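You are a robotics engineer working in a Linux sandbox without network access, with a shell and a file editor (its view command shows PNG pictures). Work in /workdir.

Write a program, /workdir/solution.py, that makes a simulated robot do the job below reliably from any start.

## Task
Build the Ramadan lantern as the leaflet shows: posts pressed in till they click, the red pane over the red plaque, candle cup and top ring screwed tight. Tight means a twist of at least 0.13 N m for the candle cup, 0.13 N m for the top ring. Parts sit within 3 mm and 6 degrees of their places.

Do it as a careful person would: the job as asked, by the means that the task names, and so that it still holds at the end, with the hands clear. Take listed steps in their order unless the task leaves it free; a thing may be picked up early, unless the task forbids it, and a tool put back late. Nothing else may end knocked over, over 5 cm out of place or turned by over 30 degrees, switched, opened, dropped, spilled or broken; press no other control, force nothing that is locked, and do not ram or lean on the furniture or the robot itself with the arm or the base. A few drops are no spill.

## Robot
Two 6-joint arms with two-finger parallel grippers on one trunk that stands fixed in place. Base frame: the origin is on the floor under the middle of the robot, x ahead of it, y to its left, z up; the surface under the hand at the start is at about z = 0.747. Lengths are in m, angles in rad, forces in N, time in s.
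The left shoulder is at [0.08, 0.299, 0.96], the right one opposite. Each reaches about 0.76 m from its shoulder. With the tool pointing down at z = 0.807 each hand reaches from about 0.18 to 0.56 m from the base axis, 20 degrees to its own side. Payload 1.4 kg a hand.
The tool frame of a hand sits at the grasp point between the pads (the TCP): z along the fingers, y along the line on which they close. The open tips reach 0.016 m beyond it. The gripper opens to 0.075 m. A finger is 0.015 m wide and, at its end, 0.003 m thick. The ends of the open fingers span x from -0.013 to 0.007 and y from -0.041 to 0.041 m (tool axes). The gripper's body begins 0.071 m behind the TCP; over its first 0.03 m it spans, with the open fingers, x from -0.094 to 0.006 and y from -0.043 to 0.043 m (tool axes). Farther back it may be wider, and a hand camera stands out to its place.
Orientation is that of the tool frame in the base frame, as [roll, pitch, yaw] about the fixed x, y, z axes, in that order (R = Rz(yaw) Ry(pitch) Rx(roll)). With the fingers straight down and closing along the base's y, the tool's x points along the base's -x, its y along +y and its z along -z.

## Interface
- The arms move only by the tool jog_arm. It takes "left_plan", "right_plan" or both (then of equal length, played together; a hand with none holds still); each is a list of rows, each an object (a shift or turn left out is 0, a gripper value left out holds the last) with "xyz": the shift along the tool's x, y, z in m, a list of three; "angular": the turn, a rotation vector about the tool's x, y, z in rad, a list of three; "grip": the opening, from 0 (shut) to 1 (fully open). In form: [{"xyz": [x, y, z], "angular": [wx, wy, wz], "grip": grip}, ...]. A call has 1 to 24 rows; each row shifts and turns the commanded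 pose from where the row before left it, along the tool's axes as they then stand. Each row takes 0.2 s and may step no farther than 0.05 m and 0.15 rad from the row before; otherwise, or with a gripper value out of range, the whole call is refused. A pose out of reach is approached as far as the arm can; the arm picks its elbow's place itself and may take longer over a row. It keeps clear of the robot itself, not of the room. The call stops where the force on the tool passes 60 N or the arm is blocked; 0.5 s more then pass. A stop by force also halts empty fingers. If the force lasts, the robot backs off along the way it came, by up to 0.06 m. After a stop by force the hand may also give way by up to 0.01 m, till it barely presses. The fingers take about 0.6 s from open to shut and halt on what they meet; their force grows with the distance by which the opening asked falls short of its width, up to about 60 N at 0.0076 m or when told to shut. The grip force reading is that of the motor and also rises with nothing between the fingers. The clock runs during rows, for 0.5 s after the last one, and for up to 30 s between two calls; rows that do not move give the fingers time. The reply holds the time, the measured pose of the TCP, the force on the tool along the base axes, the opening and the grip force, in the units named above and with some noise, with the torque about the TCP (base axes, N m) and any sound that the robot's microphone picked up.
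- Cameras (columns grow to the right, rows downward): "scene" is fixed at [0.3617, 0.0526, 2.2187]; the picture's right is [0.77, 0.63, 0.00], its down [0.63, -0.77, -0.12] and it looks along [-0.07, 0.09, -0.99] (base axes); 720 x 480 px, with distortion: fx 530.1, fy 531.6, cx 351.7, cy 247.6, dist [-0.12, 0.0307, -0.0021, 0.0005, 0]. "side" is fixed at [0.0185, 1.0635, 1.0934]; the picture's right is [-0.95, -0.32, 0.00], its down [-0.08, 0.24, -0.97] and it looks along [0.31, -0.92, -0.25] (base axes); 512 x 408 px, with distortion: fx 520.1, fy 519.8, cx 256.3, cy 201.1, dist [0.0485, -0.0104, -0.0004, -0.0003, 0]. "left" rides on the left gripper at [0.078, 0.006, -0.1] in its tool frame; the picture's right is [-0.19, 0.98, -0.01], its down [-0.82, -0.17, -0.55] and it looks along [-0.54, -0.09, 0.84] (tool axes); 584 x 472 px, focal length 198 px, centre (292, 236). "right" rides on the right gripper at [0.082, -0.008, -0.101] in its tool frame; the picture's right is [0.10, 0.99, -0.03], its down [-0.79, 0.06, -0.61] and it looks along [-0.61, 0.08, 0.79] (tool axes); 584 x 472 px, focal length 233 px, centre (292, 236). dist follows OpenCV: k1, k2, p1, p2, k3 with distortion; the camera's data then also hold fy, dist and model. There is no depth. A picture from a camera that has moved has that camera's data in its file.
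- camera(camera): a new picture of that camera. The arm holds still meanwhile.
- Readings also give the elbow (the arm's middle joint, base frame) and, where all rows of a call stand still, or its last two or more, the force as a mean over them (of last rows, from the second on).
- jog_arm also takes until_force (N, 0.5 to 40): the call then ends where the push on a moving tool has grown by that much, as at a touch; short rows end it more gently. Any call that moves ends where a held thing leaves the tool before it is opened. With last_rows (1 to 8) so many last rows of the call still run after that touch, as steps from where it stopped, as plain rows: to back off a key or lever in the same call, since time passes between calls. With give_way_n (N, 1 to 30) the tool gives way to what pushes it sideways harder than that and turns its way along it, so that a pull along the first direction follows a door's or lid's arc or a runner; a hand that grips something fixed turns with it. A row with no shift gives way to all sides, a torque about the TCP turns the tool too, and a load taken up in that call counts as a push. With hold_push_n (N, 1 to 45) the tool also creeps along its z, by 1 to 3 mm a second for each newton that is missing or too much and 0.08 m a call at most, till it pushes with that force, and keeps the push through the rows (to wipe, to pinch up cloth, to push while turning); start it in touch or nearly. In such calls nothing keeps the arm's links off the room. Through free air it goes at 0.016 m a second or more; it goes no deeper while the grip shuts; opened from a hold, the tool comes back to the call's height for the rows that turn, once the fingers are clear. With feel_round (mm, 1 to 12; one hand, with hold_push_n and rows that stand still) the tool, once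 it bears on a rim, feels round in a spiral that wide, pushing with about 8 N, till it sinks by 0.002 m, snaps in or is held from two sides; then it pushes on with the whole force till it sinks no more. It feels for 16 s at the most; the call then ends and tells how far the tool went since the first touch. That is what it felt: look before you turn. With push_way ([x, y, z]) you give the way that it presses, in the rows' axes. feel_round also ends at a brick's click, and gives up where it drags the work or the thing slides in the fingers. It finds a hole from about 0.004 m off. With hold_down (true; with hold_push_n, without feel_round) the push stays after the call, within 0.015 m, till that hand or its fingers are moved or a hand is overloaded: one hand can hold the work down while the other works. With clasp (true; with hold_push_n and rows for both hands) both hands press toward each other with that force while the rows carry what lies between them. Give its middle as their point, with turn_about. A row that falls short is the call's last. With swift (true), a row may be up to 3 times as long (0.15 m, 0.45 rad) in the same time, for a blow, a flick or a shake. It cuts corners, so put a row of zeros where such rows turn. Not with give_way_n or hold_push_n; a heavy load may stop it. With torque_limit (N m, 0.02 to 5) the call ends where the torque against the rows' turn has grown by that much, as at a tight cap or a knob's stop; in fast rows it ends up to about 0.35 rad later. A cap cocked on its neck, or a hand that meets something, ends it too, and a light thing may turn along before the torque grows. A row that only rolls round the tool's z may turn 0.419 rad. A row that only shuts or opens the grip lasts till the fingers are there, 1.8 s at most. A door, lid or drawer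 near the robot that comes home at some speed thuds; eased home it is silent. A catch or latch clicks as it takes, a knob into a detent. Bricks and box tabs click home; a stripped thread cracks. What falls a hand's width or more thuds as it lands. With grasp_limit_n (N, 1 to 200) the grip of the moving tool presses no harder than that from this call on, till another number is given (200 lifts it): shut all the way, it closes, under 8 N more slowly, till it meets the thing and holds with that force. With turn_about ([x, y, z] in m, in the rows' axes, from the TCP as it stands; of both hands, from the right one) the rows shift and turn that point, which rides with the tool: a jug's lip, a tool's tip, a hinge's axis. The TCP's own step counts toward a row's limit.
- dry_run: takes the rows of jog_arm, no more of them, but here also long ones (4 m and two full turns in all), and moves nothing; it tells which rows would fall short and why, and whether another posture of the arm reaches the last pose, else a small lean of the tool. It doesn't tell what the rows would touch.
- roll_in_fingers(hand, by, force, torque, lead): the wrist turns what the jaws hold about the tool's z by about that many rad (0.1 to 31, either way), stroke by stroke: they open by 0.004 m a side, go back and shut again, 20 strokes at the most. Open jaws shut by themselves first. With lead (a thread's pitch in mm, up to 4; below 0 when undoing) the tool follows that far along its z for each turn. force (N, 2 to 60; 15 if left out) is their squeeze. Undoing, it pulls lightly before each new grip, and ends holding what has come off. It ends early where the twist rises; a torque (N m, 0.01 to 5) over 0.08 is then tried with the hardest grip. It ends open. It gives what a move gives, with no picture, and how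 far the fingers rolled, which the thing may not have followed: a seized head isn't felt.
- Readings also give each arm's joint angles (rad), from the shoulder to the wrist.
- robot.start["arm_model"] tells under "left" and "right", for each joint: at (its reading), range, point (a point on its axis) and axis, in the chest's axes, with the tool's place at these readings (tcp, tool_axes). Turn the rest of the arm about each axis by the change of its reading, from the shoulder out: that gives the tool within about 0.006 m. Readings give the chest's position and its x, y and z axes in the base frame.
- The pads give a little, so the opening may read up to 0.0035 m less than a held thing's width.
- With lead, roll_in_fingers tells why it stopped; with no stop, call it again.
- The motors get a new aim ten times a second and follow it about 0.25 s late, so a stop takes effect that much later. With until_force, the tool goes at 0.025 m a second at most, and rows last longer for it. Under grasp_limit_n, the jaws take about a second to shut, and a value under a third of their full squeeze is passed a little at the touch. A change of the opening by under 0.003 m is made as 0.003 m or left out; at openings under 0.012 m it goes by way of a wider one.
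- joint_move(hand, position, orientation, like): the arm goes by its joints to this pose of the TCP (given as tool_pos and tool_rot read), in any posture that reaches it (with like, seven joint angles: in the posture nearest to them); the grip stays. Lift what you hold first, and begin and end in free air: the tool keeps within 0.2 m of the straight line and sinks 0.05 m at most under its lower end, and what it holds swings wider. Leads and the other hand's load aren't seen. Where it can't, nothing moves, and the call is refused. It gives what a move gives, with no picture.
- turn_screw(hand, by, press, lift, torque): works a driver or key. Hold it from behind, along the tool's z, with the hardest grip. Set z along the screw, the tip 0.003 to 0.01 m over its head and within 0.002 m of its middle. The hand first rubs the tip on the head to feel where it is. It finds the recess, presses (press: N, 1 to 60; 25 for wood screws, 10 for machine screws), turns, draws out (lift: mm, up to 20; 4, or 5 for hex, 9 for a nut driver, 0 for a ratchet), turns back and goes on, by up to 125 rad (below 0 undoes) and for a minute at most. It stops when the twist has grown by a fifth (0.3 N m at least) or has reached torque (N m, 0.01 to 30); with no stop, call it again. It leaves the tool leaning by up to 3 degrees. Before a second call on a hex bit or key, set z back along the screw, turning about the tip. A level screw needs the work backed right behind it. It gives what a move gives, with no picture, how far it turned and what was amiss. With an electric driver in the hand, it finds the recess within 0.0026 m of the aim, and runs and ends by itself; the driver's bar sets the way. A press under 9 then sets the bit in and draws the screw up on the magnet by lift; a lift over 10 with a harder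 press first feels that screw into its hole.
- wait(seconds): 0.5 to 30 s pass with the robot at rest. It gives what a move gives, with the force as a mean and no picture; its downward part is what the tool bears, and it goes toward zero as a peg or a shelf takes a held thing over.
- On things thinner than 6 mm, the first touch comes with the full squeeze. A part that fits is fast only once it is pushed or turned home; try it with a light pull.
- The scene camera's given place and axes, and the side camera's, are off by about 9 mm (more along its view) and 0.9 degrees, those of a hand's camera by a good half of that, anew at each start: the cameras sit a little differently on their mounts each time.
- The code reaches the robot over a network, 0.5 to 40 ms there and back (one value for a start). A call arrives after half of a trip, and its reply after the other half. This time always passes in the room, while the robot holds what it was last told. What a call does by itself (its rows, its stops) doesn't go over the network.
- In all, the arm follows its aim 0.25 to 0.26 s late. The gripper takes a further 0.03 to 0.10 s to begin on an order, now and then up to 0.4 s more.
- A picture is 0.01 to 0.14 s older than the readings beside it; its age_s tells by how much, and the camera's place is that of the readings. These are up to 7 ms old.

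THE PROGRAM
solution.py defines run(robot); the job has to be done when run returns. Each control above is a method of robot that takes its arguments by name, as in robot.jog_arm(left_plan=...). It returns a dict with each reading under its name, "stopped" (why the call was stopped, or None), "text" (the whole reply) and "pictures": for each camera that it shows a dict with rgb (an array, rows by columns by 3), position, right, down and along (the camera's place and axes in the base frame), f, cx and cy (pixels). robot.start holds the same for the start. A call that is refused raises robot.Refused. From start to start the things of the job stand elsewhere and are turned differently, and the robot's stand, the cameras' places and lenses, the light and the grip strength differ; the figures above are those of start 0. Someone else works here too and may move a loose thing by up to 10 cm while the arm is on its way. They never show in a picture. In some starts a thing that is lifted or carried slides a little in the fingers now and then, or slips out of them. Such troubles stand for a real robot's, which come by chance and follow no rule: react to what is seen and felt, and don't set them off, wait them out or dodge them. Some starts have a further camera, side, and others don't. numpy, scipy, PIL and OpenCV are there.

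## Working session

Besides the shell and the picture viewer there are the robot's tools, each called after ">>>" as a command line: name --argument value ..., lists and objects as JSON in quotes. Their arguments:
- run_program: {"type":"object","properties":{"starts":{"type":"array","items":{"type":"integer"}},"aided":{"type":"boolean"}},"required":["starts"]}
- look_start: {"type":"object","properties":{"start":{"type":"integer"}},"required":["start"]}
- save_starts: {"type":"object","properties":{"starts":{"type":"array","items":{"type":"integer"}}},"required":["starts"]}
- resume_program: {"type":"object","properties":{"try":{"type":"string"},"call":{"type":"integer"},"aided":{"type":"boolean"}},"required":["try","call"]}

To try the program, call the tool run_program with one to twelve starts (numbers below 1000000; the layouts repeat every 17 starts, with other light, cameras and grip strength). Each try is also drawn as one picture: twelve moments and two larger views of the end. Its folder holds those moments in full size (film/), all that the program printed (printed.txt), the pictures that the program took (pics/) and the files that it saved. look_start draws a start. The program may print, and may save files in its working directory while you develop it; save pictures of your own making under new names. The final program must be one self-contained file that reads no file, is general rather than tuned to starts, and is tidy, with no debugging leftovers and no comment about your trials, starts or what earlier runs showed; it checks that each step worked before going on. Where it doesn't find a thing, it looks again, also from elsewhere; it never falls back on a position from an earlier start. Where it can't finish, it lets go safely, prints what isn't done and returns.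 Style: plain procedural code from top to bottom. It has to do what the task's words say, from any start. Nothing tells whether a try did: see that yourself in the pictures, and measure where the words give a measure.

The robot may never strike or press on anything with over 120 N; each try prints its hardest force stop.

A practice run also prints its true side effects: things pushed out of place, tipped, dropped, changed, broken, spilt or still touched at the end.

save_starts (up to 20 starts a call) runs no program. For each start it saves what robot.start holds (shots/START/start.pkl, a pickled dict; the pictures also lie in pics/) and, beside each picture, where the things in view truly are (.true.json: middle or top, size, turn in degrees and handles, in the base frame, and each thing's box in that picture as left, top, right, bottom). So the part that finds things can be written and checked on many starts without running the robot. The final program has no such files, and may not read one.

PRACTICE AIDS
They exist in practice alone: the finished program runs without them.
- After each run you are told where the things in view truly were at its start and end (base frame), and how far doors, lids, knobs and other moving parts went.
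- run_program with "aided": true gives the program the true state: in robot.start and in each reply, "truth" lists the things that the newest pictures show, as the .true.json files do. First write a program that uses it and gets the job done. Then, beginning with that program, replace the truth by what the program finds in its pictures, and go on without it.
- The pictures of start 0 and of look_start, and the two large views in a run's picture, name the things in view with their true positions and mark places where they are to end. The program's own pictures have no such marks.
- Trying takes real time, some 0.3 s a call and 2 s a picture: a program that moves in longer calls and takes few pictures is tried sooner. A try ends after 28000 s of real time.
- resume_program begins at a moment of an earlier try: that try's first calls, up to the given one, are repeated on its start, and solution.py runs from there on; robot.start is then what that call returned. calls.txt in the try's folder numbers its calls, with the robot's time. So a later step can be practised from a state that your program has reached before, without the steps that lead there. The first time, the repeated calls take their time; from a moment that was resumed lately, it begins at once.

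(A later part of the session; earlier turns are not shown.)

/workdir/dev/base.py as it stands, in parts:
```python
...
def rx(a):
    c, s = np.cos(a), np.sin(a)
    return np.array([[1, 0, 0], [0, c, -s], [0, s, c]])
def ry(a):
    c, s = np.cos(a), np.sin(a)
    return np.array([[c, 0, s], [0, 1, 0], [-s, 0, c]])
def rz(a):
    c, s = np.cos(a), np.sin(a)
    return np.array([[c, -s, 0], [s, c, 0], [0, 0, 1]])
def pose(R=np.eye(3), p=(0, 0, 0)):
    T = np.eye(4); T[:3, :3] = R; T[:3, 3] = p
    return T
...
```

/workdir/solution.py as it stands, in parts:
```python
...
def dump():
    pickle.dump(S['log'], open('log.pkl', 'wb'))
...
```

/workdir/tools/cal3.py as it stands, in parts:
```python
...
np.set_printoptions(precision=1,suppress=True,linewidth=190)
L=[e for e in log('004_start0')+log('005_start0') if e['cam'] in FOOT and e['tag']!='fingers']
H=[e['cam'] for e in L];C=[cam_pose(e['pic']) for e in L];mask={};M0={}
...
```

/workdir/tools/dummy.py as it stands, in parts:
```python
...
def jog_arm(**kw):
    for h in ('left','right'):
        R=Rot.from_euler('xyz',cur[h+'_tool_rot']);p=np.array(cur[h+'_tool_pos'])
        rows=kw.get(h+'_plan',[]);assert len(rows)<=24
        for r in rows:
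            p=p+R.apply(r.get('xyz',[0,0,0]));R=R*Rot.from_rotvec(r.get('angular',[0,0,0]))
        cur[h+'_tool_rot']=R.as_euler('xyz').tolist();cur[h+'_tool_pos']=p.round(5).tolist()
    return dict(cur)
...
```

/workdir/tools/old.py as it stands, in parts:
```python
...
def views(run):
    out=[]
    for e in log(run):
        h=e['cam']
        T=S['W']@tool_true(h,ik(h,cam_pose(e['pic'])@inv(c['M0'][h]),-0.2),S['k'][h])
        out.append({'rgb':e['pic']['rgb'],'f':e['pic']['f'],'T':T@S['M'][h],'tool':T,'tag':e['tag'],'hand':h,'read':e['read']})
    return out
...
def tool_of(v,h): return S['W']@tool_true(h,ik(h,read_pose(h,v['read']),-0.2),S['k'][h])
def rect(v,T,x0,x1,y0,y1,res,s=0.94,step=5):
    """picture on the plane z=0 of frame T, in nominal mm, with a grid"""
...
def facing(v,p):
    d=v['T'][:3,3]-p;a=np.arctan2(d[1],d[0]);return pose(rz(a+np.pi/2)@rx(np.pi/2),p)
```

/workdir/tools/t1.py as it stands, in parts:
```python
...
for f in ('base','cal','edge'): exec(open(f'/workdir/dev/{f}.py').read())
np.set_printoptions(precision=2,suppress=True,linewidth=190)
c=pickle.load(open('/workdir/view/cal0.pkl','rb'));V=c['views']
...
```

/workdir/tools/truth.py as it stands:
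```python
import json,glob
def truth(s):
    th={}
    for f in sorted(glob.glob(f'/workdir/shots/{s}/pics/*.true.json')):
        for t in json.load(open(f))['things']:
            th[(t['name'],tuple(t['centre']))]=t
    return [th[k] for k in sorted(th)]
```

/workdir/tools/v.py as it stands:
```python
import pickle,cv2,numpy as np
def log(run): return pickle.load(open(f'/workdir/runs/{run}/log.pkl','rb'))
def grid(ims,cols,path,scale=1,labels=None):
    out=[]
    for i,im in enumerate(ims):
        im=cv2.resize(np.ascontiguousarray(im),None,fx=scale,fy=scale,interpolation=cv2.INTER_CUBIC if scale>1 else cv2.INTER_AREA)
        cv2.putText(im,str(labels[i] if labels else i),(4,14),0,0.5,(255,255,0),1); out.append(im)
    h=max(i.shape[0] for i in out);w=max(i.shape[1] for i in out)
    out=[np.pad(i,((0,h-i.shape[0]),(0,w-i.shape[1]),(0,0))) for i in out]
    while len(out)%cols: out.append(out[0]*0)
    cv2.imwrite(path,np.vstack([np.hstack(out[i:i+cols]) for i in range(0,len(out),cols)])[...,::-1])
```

View /workdir/view/a.png

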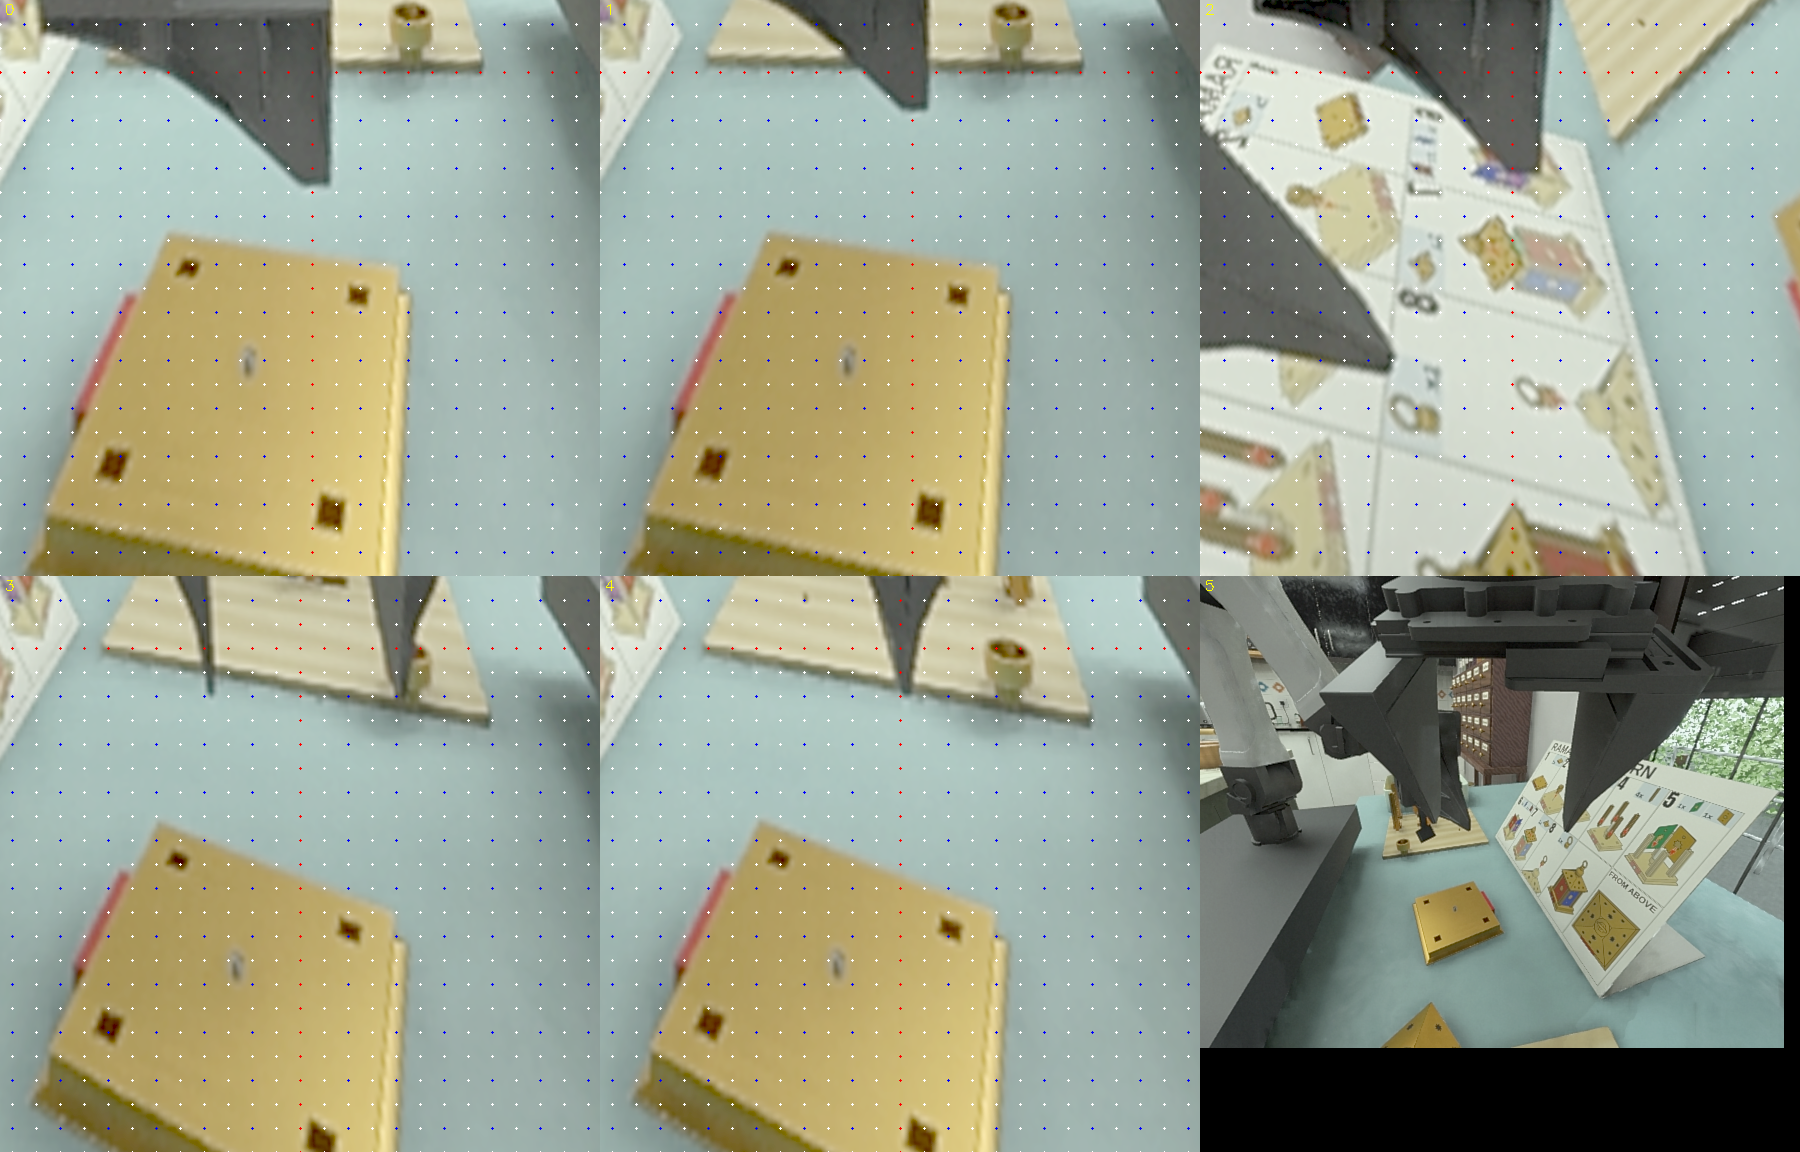

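View /workdir/view/b.png

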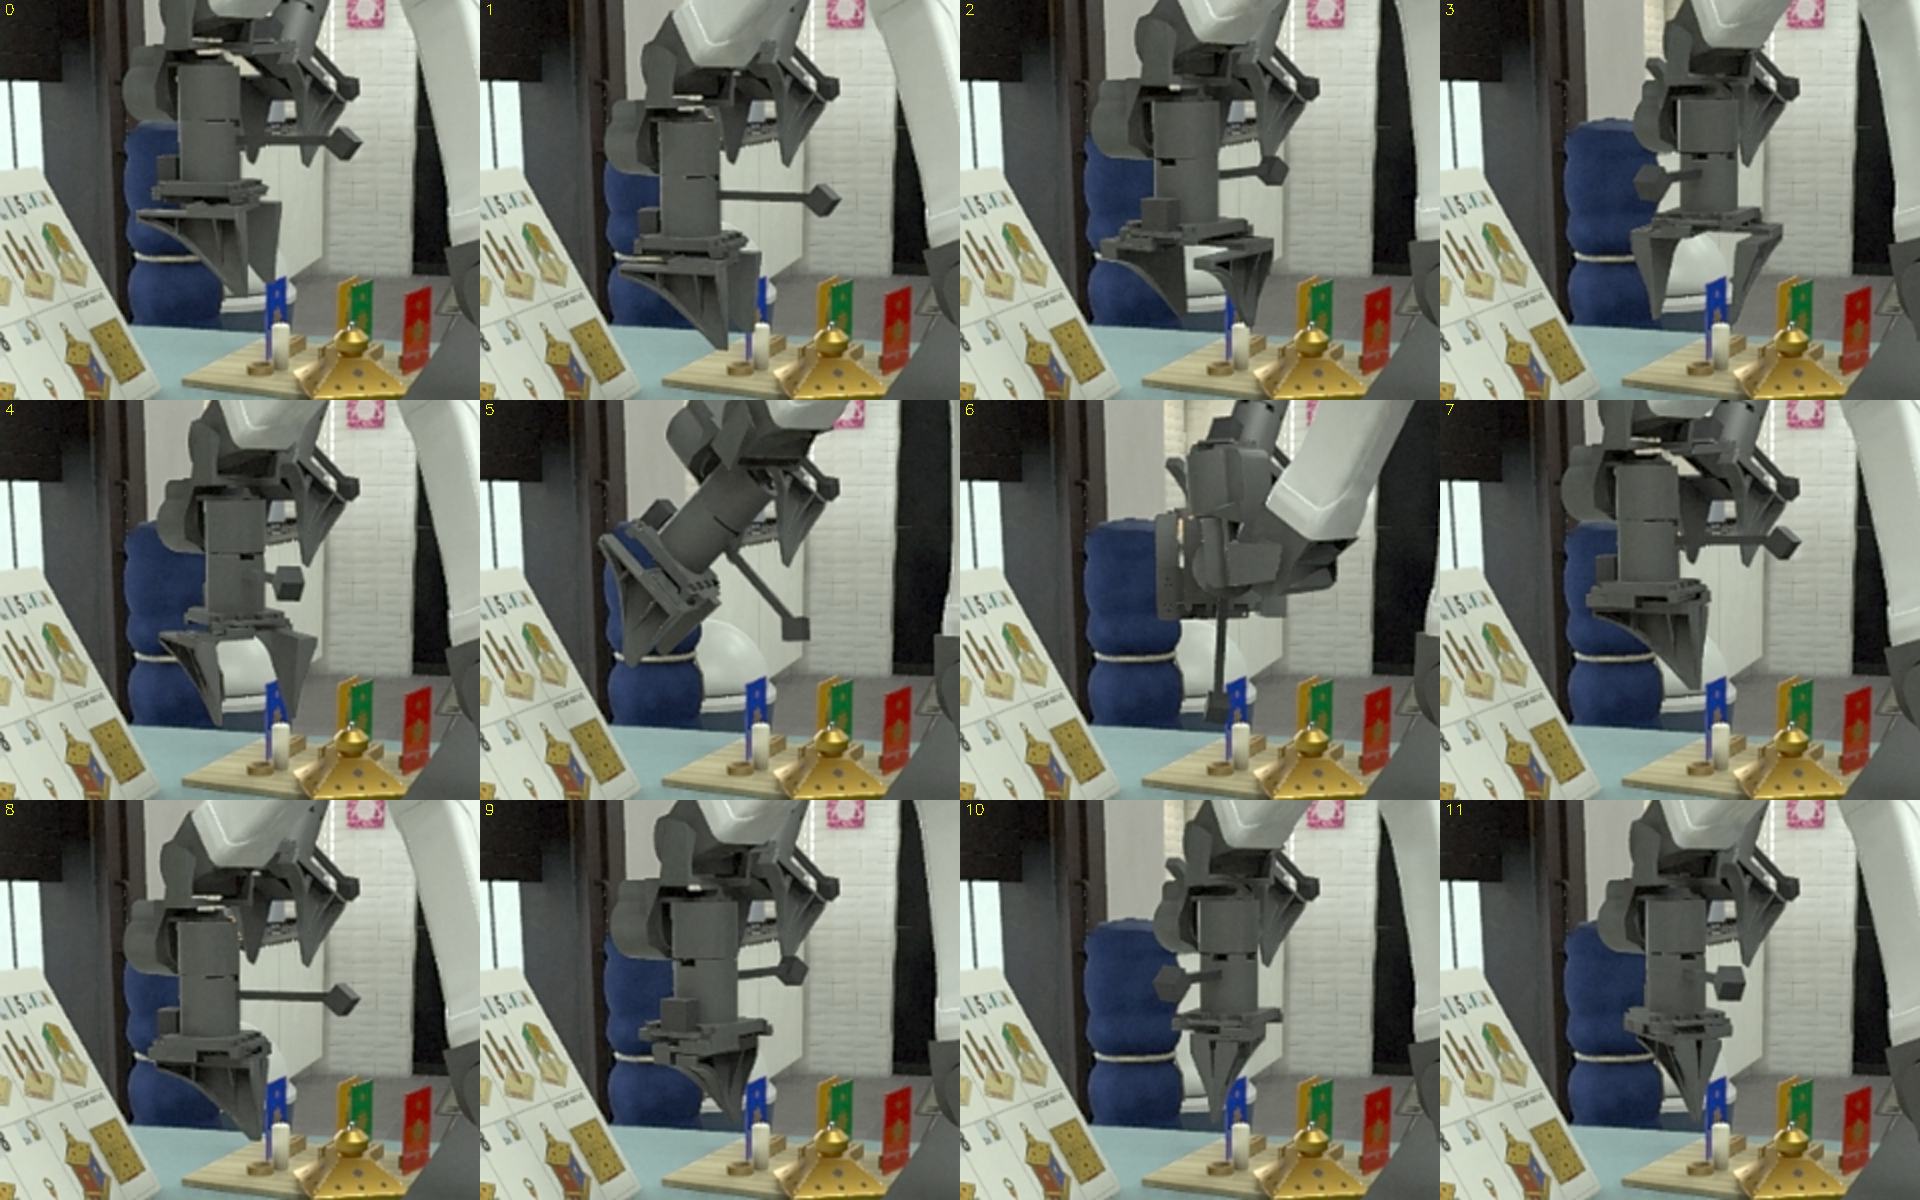

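```bash
cd /workdir; cat > /tmp/a.py <<'E'
exec(open('/workdir/tools/old.py').read())
L=views('012_start0')
ro=np.array([0.287,-0.075,0.758])
ims=[rect(L[i],facing(L[i],ro),-35,35,35,100,7) for i in (1,2,4)]
sh=[v for v in L if v['tag']=='show']
for i in (0,1):
    v=sh[i];T=tool_of(v,'left')
    ims.append(rect(v,T@pose(rx(-np.pi/2)),-25,45,-40,25,7) if i else rect(v,T@pose(ry(np.pi/2)),-40,30,-32,33,7))
v=L[11];ims.append(rect(v,pose(rz(np.radians(19)),[0.4,0.588,0.76]),-35,35,-32,33,7))
grid(ims,3,'view/a.png')
ol=log
def log(r): return [e for e in ol(r) if e['tag']=='hand']
v=views('013_start0')[0]
for uv in [(160,228),(30,468),(100,228),(160,244)]:
    d=ray(v,(583-uv[0],471-uv[1]));o=v['T'][:3,3];print(o+d*(0.893-o[2])/d[2], o+d*(0.15-o[0])/d[0])
for r in ('005_start0','006_start0','007_start0','008_start0'):
    t=[e['tag'] for e in ol(r)];print(r,[(x,t.index(x),t.count(x)) for x in dict.fromkeys(t)])
E
sed -i 's/precision=2/precision=4/' tools/old.py; python3 /tmp/a.py
```

```text
[0.1915 0.3406 0.893 ] [0.15   0.4945 0.8365]
[ 0.2011 -0.0585  0.893 ] [ 0.15   -0.0141  0.8182]
[0.074  0.3677 0.893 ] [0.15   0.2076 0.9489]
[0.2082 0.2576 0.893 ] [0.15   0.4632 0.8028]
005_start0 [('survey', 0, 24), ('roof', 24, 3), ('candle', 27, 1), ('park', 28, 1), ('leaflet', 29, 5), ('plinth', 34, 5), ('cup', 39, 1), ('post', 40, 2)]
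006_start0 [('fingers', 0, 10), ('roof', 10, 5), ('hand', 15, 4), ('handL', 16, 4), ('pre', 23, 3), ('at', 24, 3), ('shut', 25, 3), ('postlow', 26, 4), ('postlowL', 27, 4), ('posttop', 34, 4), ('posttopL', 35, 4), ('after', 42, 1), ('cup', 46, 8), ('cupL', 47, 8), ('roofL', 65, 1), ('roofR', 66, 1)]
007_start0 [('fingers', 0, 5), ('panes', 5, 4), ('pre', 9, 3), ('at', 10, 3), ('shut', 11, 3), ('post', 12, 3), ('postL', 13, 3), ('after', 18, 1), ('cup', 22, 3), ('cupL', 23, 3), ('roofL', 31, 2), ('roofR', 32, 2)]
008_start0 [('post', 0, 4), ('postL', 1, 4), ('cup', 8, 4), ('cupL', 9, 4), ('over', 16, 1), ('felt', 17, 1), ('rolled', 18, 5)]
```

View /workdir/view/a.png

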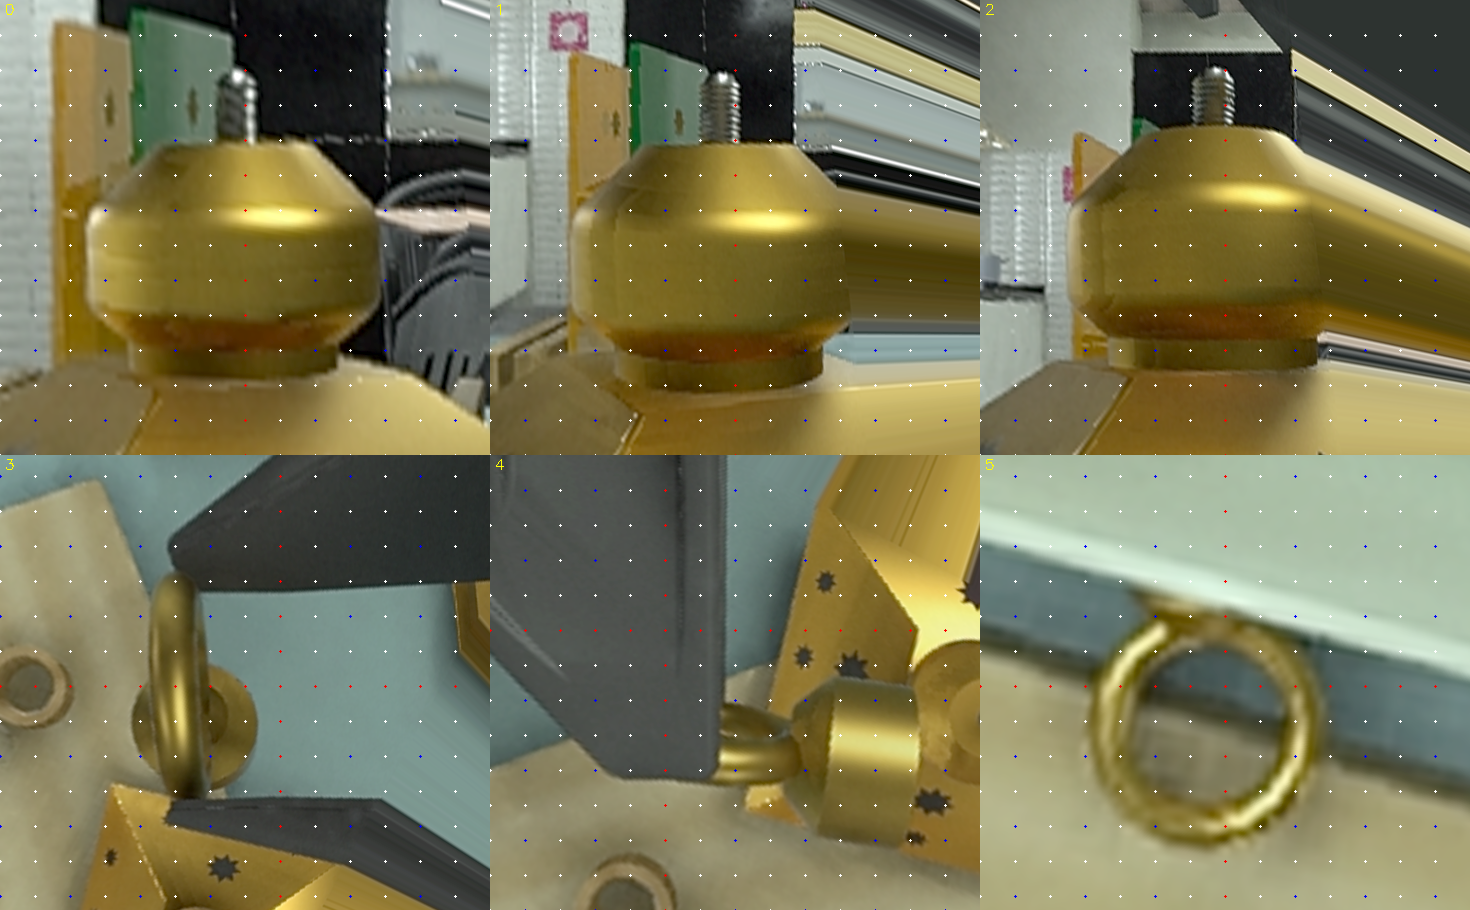

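```bash
cd /workdir; df -h . | tail -1; du -sh runs; ls runs/013_start0/pics | head -12; cat runs/013_start0/pics/*right.json | head -c 600; mkdir -p src
cat > src/a_geometry.py <<'E'
"""Builds the Ramadan lantern with two arms.

The arms first calibrate themselves from their own pictures. Every part is then found by its colour and shape,
looked at again just before it is taken, and measured in the hand by both cameras before it is put in.
"""
import cv2
import numpy as np
from scipy.spatial import ConvexHull
from scipy.spatial.transform import Rotation

# ---------------------------------------------------------------- geometry

MM = 0.001
UP = np.array([0.0, 0.0, 1.0])
QUARTER = np.pi / 2


def rx(a):
    c, s = np.cos(a), np.sin(a)
    return np.array([[1, 0, 0], [0, c, -s], [0, s, c]])


def ry(a):
    c, s = np.cos(a), np.sin(a)
    return np.array([[c, 0, s], [0, 1, 0], [-s, 0, c]])


def rz(a):
    c, s = np.cos(a), np.sin(a)
    return np.array([[c, -s, 0], [s, c, 0], [0, 0, 1]])


def pose(R=np.eye(3), p=(0, 0, 0)):
    T = np.eye(4)
    T[:3, :3], T[:3, 3] = R, p
    return T


def shift(x, y, z):
    return pose(p=(x, y, z))


def raised(T, height):
    return shift(0, 0, height) @ T


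def inv(T):
    return pose(T[:3, :3].T, -T[:3, :3].T @ T[:3, 3])


def apply(T, points):
    return np.asarray(points) @ T[:3, :3].T + T[:3, 3]


def rotvec(R):
    return Rotation.from_matrix(R).as_rotvec()


def rotmat(v):
    return cv2.Rodrigues(np.asarray(v, float))[0]


def nudge(x):
    """The pose given by a shift and a rotation vector."""
    return pose(rotmat(x[3:6]), x[:3])


def about(point, R):
    """The motion that turns everything by R about a point."""
    return pose(R, point - R @ point)


def norm(v):
    return np.linalg.norm(v, axis=-1)


def unit(v):
    return v / (norm(v)[..., None] + 1e-12)


def wrap(angle, period=2 * np.pi):
    return (angle + period / 2) % period - period / 2


def bearing(v):
    return np.arctan2(v[1], v[0])


def line(A, B, step=0.02, turn=0.1):
    """Poses on the straight way from A to B, without A."""
    v, d = rotvec(A[:3, :3].T @ B[:3, :3]), B[:3, 3] - A[:3, 3]
    n = int(max(1, np.ceil(norm(d) / step), np.ceil(norm(v) / turn)))
    return [pose(A[:3, :3] @ rotmat(v * k / n), A[:3, 3] + d * k / n) for k in range(1, n + 1)]


# ---------------------------------------------------------------- the arms' kinematics

HANDS = ('left', 'right')
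OTHER = {'left': 'right', 'right': 'left'}
FOOT = {'left': np.array([0.06, 0.3, 0.96]), 'right': np.array([0.06, -0.3, 0.96])}
WRIST = np.array([-0.044, 0.0, -0.1663])
TOOL_AXES = ry(QUARTER).round()
UPPER_ARM, FOREARM, FOREARM_BEND = 0.264, np.hypot(0.245, 0.06), np.arctan2(0.06, 0.245)
Q_LOW = np.array([-2.58, -1.536, 0.035, -1.536, -1.536, -2.059])
Q_HIGH = np.array([2.58, 2.059, 3.054, 1.536, 1.536, 2.059])
LINK_MASS = np.array([0, 1.2, 0.9, 0.45, 0.35, 0.65])

ARM = {}      # per hand: calibration, commanded pose, what it holds
WORLD = {}    # the robot, its last reply, the table, the parts' scale
THINGS = {}   # per name: kind, colour and pose of everything found so far


def skeleton(q):
    """Places and axes of the six joints, seen from the arm's foot, and the tool's axes."""
    R = rz(q[0])
    shoulder, hinge = R[:, 0] * 0.02, R[:, 1]
    R = R @ ry(q[1])
    elbow = shoulder + R[:, 2] * UPPER_ARM
    R = R @ ry(q[2] - QUARTER)
    knuckle = elbow + R @ [0.245, 0, 0.06]
    R = R @ ry(q[3])
    wrist = knuckle + R[:, 0] * 0.074
    tool = R @ rz(q[4]) @ rx(q[5]) @ TOOL_AXES
    places = np.array([shoulder, shoulder, elbow, knuckle, wrist, wrist])
    return places, np.array([UP, hinge, hinge, hinge, R[:, 2], tool[:, 2]]), tool


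def forward(hand, q):
    places, _, R = skeleton(q)
    return pose(R, FOOT[hand] + places[5] - R @ WRIST)


def inverse(hand, T):
    """Joint angles for a tool pose, whatever their limits; None beyond the arm's length."""
    w = apply(T, WRIST) - FOOT[hand]
    M = rz(-bearing(w)) @ T[:3, :3] @ TOOL_AXES.T
    pitch = np.arctan2(-M[2, 0], M[0, 0])
    out, up = np.hypot(w[0], w[1]) - 0.02 - 0.074 * np.cos(pitch), w[2] + 0.074 * np.sin(pitch)
    c = (out ** 2 + up ** 2 - UPPER_ARM ** 2 - FOREARM ** 2) / (2 * UPPER_ARM * FOREARM)
    if abs(c) > 1:
        return None
    lean = np.arctan2(out, up) - np.arctan2(FOREARM * np.sqrt(1 - c * c), UPPER_ARM + FOREARM * c)
    elbow = np.arccos(c) + FOREARM_BEND
    return np.array([bearing(w), lean, elbow, pitch - lean - elbow + QUARTER,
                     np.arcsin(np.clip(M[1, 0], -1, 1)), np.arctan2(-M[1, 2], M[1, 1])])


def own_weight(q):
    """The torque that the arm's weight puts on each joint."""
    places, axes, _ = skeleton(q)
    middles = np.vstack([(places[:4] + places[1:5]) / 2, places[5] + 0.02 * axes[5], places[5] + 0.08 * axes[5]])
    beyond = np.triu(np.ones((6, 6))) * LINK_MASS
    levers = beyond @ middles - beyond.sum(1)[:, None] * places
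    return 9.81 * (levers[:, 0] * axes[:, 1] - levers[:, 1] * axes[:, 0])


def true_pose(hand, q, arm):
    """Where the tool really is when the motors read q."""
    return arm['base'] @ forward(hand, q + arm['offset'] + arm['flex'] * own_weight(q)) @ arm['tip']


def joints_for(hand, T, margin=0.03):
    """The motor angles that really bring the tool to T; None where it is out of reach."""
    arm = ARM[hand]
    q = inverse(hand, inv(arm['base']) @ T @ inv(arm['tip']))
    if q is None:
        return None
    q = q - arm['offset']
    q = q - arm['flex'] * own_weight(q - arm['flex'] * own_weight(q))
    within = np.all(q > Q_LOW + margin) and np.all(q < Q_HIGH - margin) and q[2] > FOREARM_BEND + 0.2 + margin
    return q if within else None


def pointing(heading, tilt=0.0, roll=0.0):
    """Tool axes: fingers down, leaning by tilt toward the heading, then rolled."""
    return rz(heading) @ ry(QUARTER - tilt) @ rx(roll) @ TOOL_AXES


E
cat > /tmp/a.py <<'E'
exec(open('/workdir/src/a_geometry.py').read())
np.set_printoptions(precision=2,suppress=True,linewidth=190)
for h in HANDS: ARM[h]={'base':np.eye(4),'tip':np.eye(4),'offset':np.zeros(6),'flex':np.zeros(6)}
def survey_poses(hand):
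    poses = []
    first, last = (1.35, -0.85) if hand == 'left' else (-0.6, 1.0)
    for i, heading in enumerate(np.linspace(first, last, 22)):
        far, high, tilt, lean, roll = (0.5 + i * np.array([0.618, 0.414, 0.732, 0.449, 0.16])) % 1
        R = pointing(heading, 0.65 * tilt) @ rx(0.9 * lean - 0.45) @ rz(1.6 * np.sin(2 * np.pi * roll))
        for reach in np.arange(0.26 + 0.08 * far + 0.05 * tilt, 0.2, -0.02):
            T = pose(R, FOOT[hand] + rz(heading) @ [reach, 0, 0.09 * high - 0.005])
            if joints_for(hand, T, 0.06) is not None:
                poses.append(T)
                break
    return poses
for h in HANDS:
    P=survey_poses(h);Q=np.array([joints_for(h,T) for T in P]);print(len(P),Q.min(0),Q.max(0),Q.std(0),np.abs(np.diff(Q,axis=0)).max(1).sum())
    print(min(forward(h,a+(b-a)*t)[2,3] for a,b in zip(Q,Q[1:]) for t in np.linspace(0,1,9)), max(norm(forward(h,a+(b-a)*t)[:2,3]-FOOT[h][:2]) for a,b in zip(Q,Q[1:]) for t in np.linspace(0,1,9)))
E
python3 /tmp/a.py; grep -E "^---|leaflet|plinth" view/summ.txt | sed -E "s/\{.*\}//" | cut -c1-100; cat tools/truth.py
```

```text
/dev/vda        252G  2.2G   79G   3% /
524M	runs
000_left.json
000_left.png
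000_right.json
000_right.png
000_scene.json
000_scene.png
000_side.json
000_side.png
007_right.json
007_right.png
008_side.json
008_side.png
{"position": [0.1908, -0.0151, 1.0718], "right": [-0.0989, 0.9946, 0.0302], "down": [0.7916, 0.0603, 0.6081], "along": [0.6029, 0.0841, -0.7933], "f": 233.3, "cx": 292.0, "cy": 236.0, "age_s": 0.056}{"position": [0.3369, -0.1798, 1.0791], "right": [-0.9695, 0.2376, 0.06], "down": [0.1463, 0.3647, 0.9196], "along": [0.1967, 0.9003, -0.3883], "f": 233.3, "cx": 292.0, "cy": 236.0, "age_s": 0.025}{"position": [0.3369, -0.1798, 1.0791], "right": [-0.9695, 0.2376, 0.06], "down": [0.1463, 0.3647, 0.9196], "along": [0.1966, 0.9003, -0.3883], "f": 233.3, "cx": 292.0, "cy": 236.0, "age_s": 0.027}{"posit21 [-0.83 -0.22  1.43  0.55 -0.55 -1.64] [1.62 0.25 2.15 1.44 0.54 1.5 ] [0.73 0.12 0.21 0.24 0.32 1.02] 20.570110454480496
0.9598599999999999 0.3670800000000001
21 [-0.6  -0.22  1.43  0.55 -0.55 -1.64] [1.35 0.25 2.15 1.44 0.54 1.5 ] [0.51 0.12 0.21 0.24 0.32 1.02] 20.570110454480496
0.9598599999999999 0.36707999999999985
--- 0  [0.275, 0.2842, 0.9693] [0.2717, -0.0086, 0.97] [0.3617 0.0526 2.2187]
    lantern leaflet    [0.604, 0.169, 0.88] [0.42, 0.193, 0.265] -89.0 0 [0.747, 1.012] 
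    lantern plinth     [0.357, 0.129, 0.761] [0.124, 0.126, 0.028] 100.0 0 [0.747, 0.775] 
--- 1  [0.1949, 0.5209, 0.9752] [0.2729, -0.0057, 0.9759] [-0.0335 -0.1356  2.1309]
    lantern plinth     [0.449, 0.159, 0.767] [0.136, 0.138, 0.031] 58.0 0 [0.752, 0.783] 
--- 2  [0.305, 0.1345, 0.9703] [0.2637, -0.4583, 0.9678] [0.145  0.1533 1.8279]
    lantern plinth     [0.471, 0.037, 0.762] [0.134, 0.136, 0.031] 42.0 0 [0.747, 0.777] 
--- 3  [0.3341, 0.4191, 0.9639] [0.3161, -0.3482, 0.9627] [0.313  0.3652 2.2384]
    lantern leaflet    [0.589, 0.456, 0.873] [0.42, 0.193, 0.265] -50.0 0 [0.741, 1.006] 
    lantern plinth     [0.423, 0.258, 0.756] [0.132, 0.134, 0.03] -133.0 0 [0.741, 0.771] 
--- 4  [0.0859, 0.6458, 0.9746] [0.2714, 0.0288, 0.9751] [ 0.4236 -0.0078  1.7687]
    lantern plinth     [0.486, 0.422, 0.765] [0.125, 0.126, 0.028] -51.0 0 [0.751, 0.779] 
--- 5  [0.3048, 0.1353, 1.0084] [0.2923, -0.1598, 1.014] [ 0.5892 -0.2062  1.7788]
    lantern leaflet    [0.634, -0.095, 0.88] [0.42, 0.193, 0.265] -98.0 0 [0.747, 1.013] 
    lantern plinth     [0.462, 0.002, 0.762] [0.123, 0.125, 0.028] -92.0 0 [0.748, 0.776] 
--- 6  [0.3163, 0.3609, 1.0302] [0.3146, -0.3473, 0.9728] [0.1504 0.158  1.9622]
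    lantern leaflet    [0.58, 0.557, 0.884] [0.42, 0.193, 0.265] -47.0 0 [0.751, 1.017] 
    lantern plinth     [0.337, 0.392, 0.767] [0.136, 0.138, 0.031] -168.0 0 [0.751, 0.782] 
--- 7  [0.2929, 0.2636, 0.9699] [0.2913, -0.4104, 0.9874] [0.3967 0.1173 1.8849]
    lantern plinth     [0.505, 0.128, 0.762] [0.136, 0.138, 0.031] 114.0 0 [0.746, 0.777] 
--- 8  [0.0699, 0.5702, 1.0207] [0.273, 0.0182, 0.9818] [0.4306 0.2531 1.8996]
    lantern plinth     [0.355, 0.358, 0.774] [0.136, 0.138, 0.031] -66.0 0 [0.758, 0.789] 
--- 9  [0.0696, 0.5704, 1.0277] [0.2737, 0.0038, 0.9794] [ 0.3354 -0.0455  1.8216]
    lantern plinth     [0.412, 0.341, 0.771] [0.132, 0.134, 0.03] 133.0 0 [0.756, 0.786] 
--- 10  [0.2919, 0.1633, 0.9801] [0.2605, -0.0839, 1.0194] [0.5208 0.0606 2.1985]
    lantern leaflet    [0.665, -0.01, 0.889] [0.42, 0.193, 0.265] -90.0 0 [0.756, 1.022] 
    lantern plinth     [0.406, 0.001, 0.772] [0.136, 0.138, 0.031] -164.0 0 [0.756, 0.787] 
--- 11  [0.2666, 0.453, 1.0136] [0.2931, -0.159, 1.0235] [0.123  0.2769 1.8141]
    lantern plinth     [0.39, -0.066, 0.771] [0.136, 0.138, 0.031] -1.0 0 [0.755, 0.786] 
--- 12  [0.308, 0.1286, 0.9815] [0.2669, -0.4582, 0.98] [0.0514 0.1962 2.1293]
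    lantern plinth     [0.53, -0.008, 0.773] [0.127, 0.128, 0.029] -39.0 0 [0.759, 0.788] 
--- 13  [0.2918, 0.1635, 1.0297] [0.2797, -0.4317, 0.964] [-0.033   0.1104  2.1568]
    lantern plinth     [0.474, 0.08, 0.757] [0.129, 0.13, 0.029] -75.0 0 [0.742, 0.772] 
--- 14  [0.338, 0.205, 0.9884] [0.3141, -0.113, 0.9644] [ 0.7917 -0.0847  2.1327]
    lantern leaflet    [0.688, 0.084, 0.874] [0.42, 0.193, 0.265] -87.0 0 [0.742, 1.007] 
    lantern plinth     [0.44, 0.028, 0.756] [0.124, 0.125, 0.028] 122.0 0 [0.742, 0.77] 
--- 15  [0.324, 0.2272, 0.9677] [0.2832, -0.428, 0.9663] [-0.0572  0.3649  2.0931]
    lantern leaflet    [0.675, 0.051, 0.877] [0.42, 0.193, 0.265] -94.0 0 [0.744, 1.01] 
    lantern plinth     [0.426, 0.122, 0.76] [0.133, 0.135, 0.03] -88.0 0 [0.745, 0.775] 
--- 16  [0.3383, 0.2038, 0.9682] [0.2914, -0.4131, 0.9666] [0.2309 0.2294 2.1788]
    lantern leaflet    [0.69, 0.066, 0.877] [0.42, 0.193, 0.265] -94.0 0 [0.745, 1.01] 
    lantern plinth     [0.489, 0.125, 0.76] [0.136, 0.138, 0.031] 99.0 0 [0.745, 0.776] 
import json,glob
def truth(s):
    th={}
    for f in sorted(glob.glob(f'/workdir/shots/{s}/pics/*.true.json')):
        for t in json.load(open(f))['things']:
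            th[(t['name'],tuple(t['centre']))]=t
    return [th[k] for k in sorted(th)]
```

```bash
cd /workdir; cat > dev/y1.py <<'E'
import pickle
def read_pose(hand):
    reply = WORLD['reply']
    return pose(Rotation.from_euler('xyz', reply[hand + '_tool_rot']).as_matrix(), reply[hand + '_tool_pos'])
def lens_pose(picture):
    u, _, vt = np.linalg.svd(np.column_stack([picture['right'], picture['down'], picture['along']]))
    return pose(u @ vt, picture['position'])
def swing(hand, q):
    A = ARM[hand]['aim']; qa = inverse(hand, A)
    for n in range(1, 200):
        ps = [forward(hand, qa + (q - qa) * k / n) for k in range(1, n + 1)]
        D = [inv(a) @ b for a, b in zip([A] + ps, ps)]
        rows = [{'xyz': d[:3, 3].tolist(), 'angular': rotvec(d[:3, :3]).tolist()} for d in D]
        if all(norm(r['xyz']) < 0.045 and norm(r['angular']) < 0.14 for r in rows): break
    rows += [{'xyz': [0, 0, 0]}] * 2
    for i in range(0, len(rows), 24):
        r = WORLD['reply'] = WORLD['robot'].jog_arm(**{hand + '_plan': rows[i:i + 24]})
        if r['stopped'] or 'out of reach' in r['text']:
            print('STOP', hand, r['stopped'], [v for k, v in r.items() if 'out of reach' in k]); ARM[hand]['aim'] = read_pose(hand); return
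    ARM[hand]['aim'] = ps[-1]
def survey_poses(hand):
    poses = []
    first, last = (1.35, -0.85) if hand == 'left' else (-0.6, 1.0)
    for i, heading in enumerate(np.linspace(first, last, 22)):
        far, high, tilt, lean, roll = (0.5 + i * np.array([0.618, 0.414, 0.732, 0.449, 0.16])) % 1
        R = pointing(heading, 0.65 * tilt) @ rx(0.9 * lean - 0.45) @ rz(1.6 * np.sin(2 * np.pi * roll))
        for reach in np.arange(0.26 + 0.08 * far + 0.05 * tilt, 0.2, -0.02):
            T = pose(R, FOOT[hand] + rz(heading) @ [reach, 0, 0.09 * high - 0.005])
            if joints_for(hand, T, 0.06) is not None:
                poses.append(T)
                break
    return poses
def run(robot):
    WORLD.update(robot=robot, reply=robot.start); views = []
    for h in HANDS:
        ARM[h] = {'base': np.eye(4), 'tip': np.eye(4), 'offset': np.zeros(6), 'flex': np.zeros(6), 'aim': read_pose(h), 'bracket': inv(read_pose(h)) @ lens_pose(robot.start['pictures'][h])}
    park = {h: joints_for(h, pose(pointing(a, 0.3), FOOT[h] + rz(a) @ [0.27, 0, 0.06])) for h, a in (('left', 0.9), ('right', -0.7))}
    for h in HANDS: swing(h, park[h])
    for h in HANDS:
        for T in survey_poses(h):
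            swing(h, joints_for(h, T)); r = robot.camera(camera=h); p = r['pictures'][h]
            views.append({'hand': h, 'q': inverse(h, lens_pose(p) @ inv(ARM[h]['bracket'])), 'rgb': p['rgb'], 'f': p['f'], 'width': WORLD['reply'][h + '_width'], 'truth': r.get('truth')})
        swing(h, park[h])
    pickle.dump((ARM, views), open('survey.pkl', 'wb'))
E
cat src/a_geometry.py dev/y1.py > solution.py
```

```text
(no output)
```

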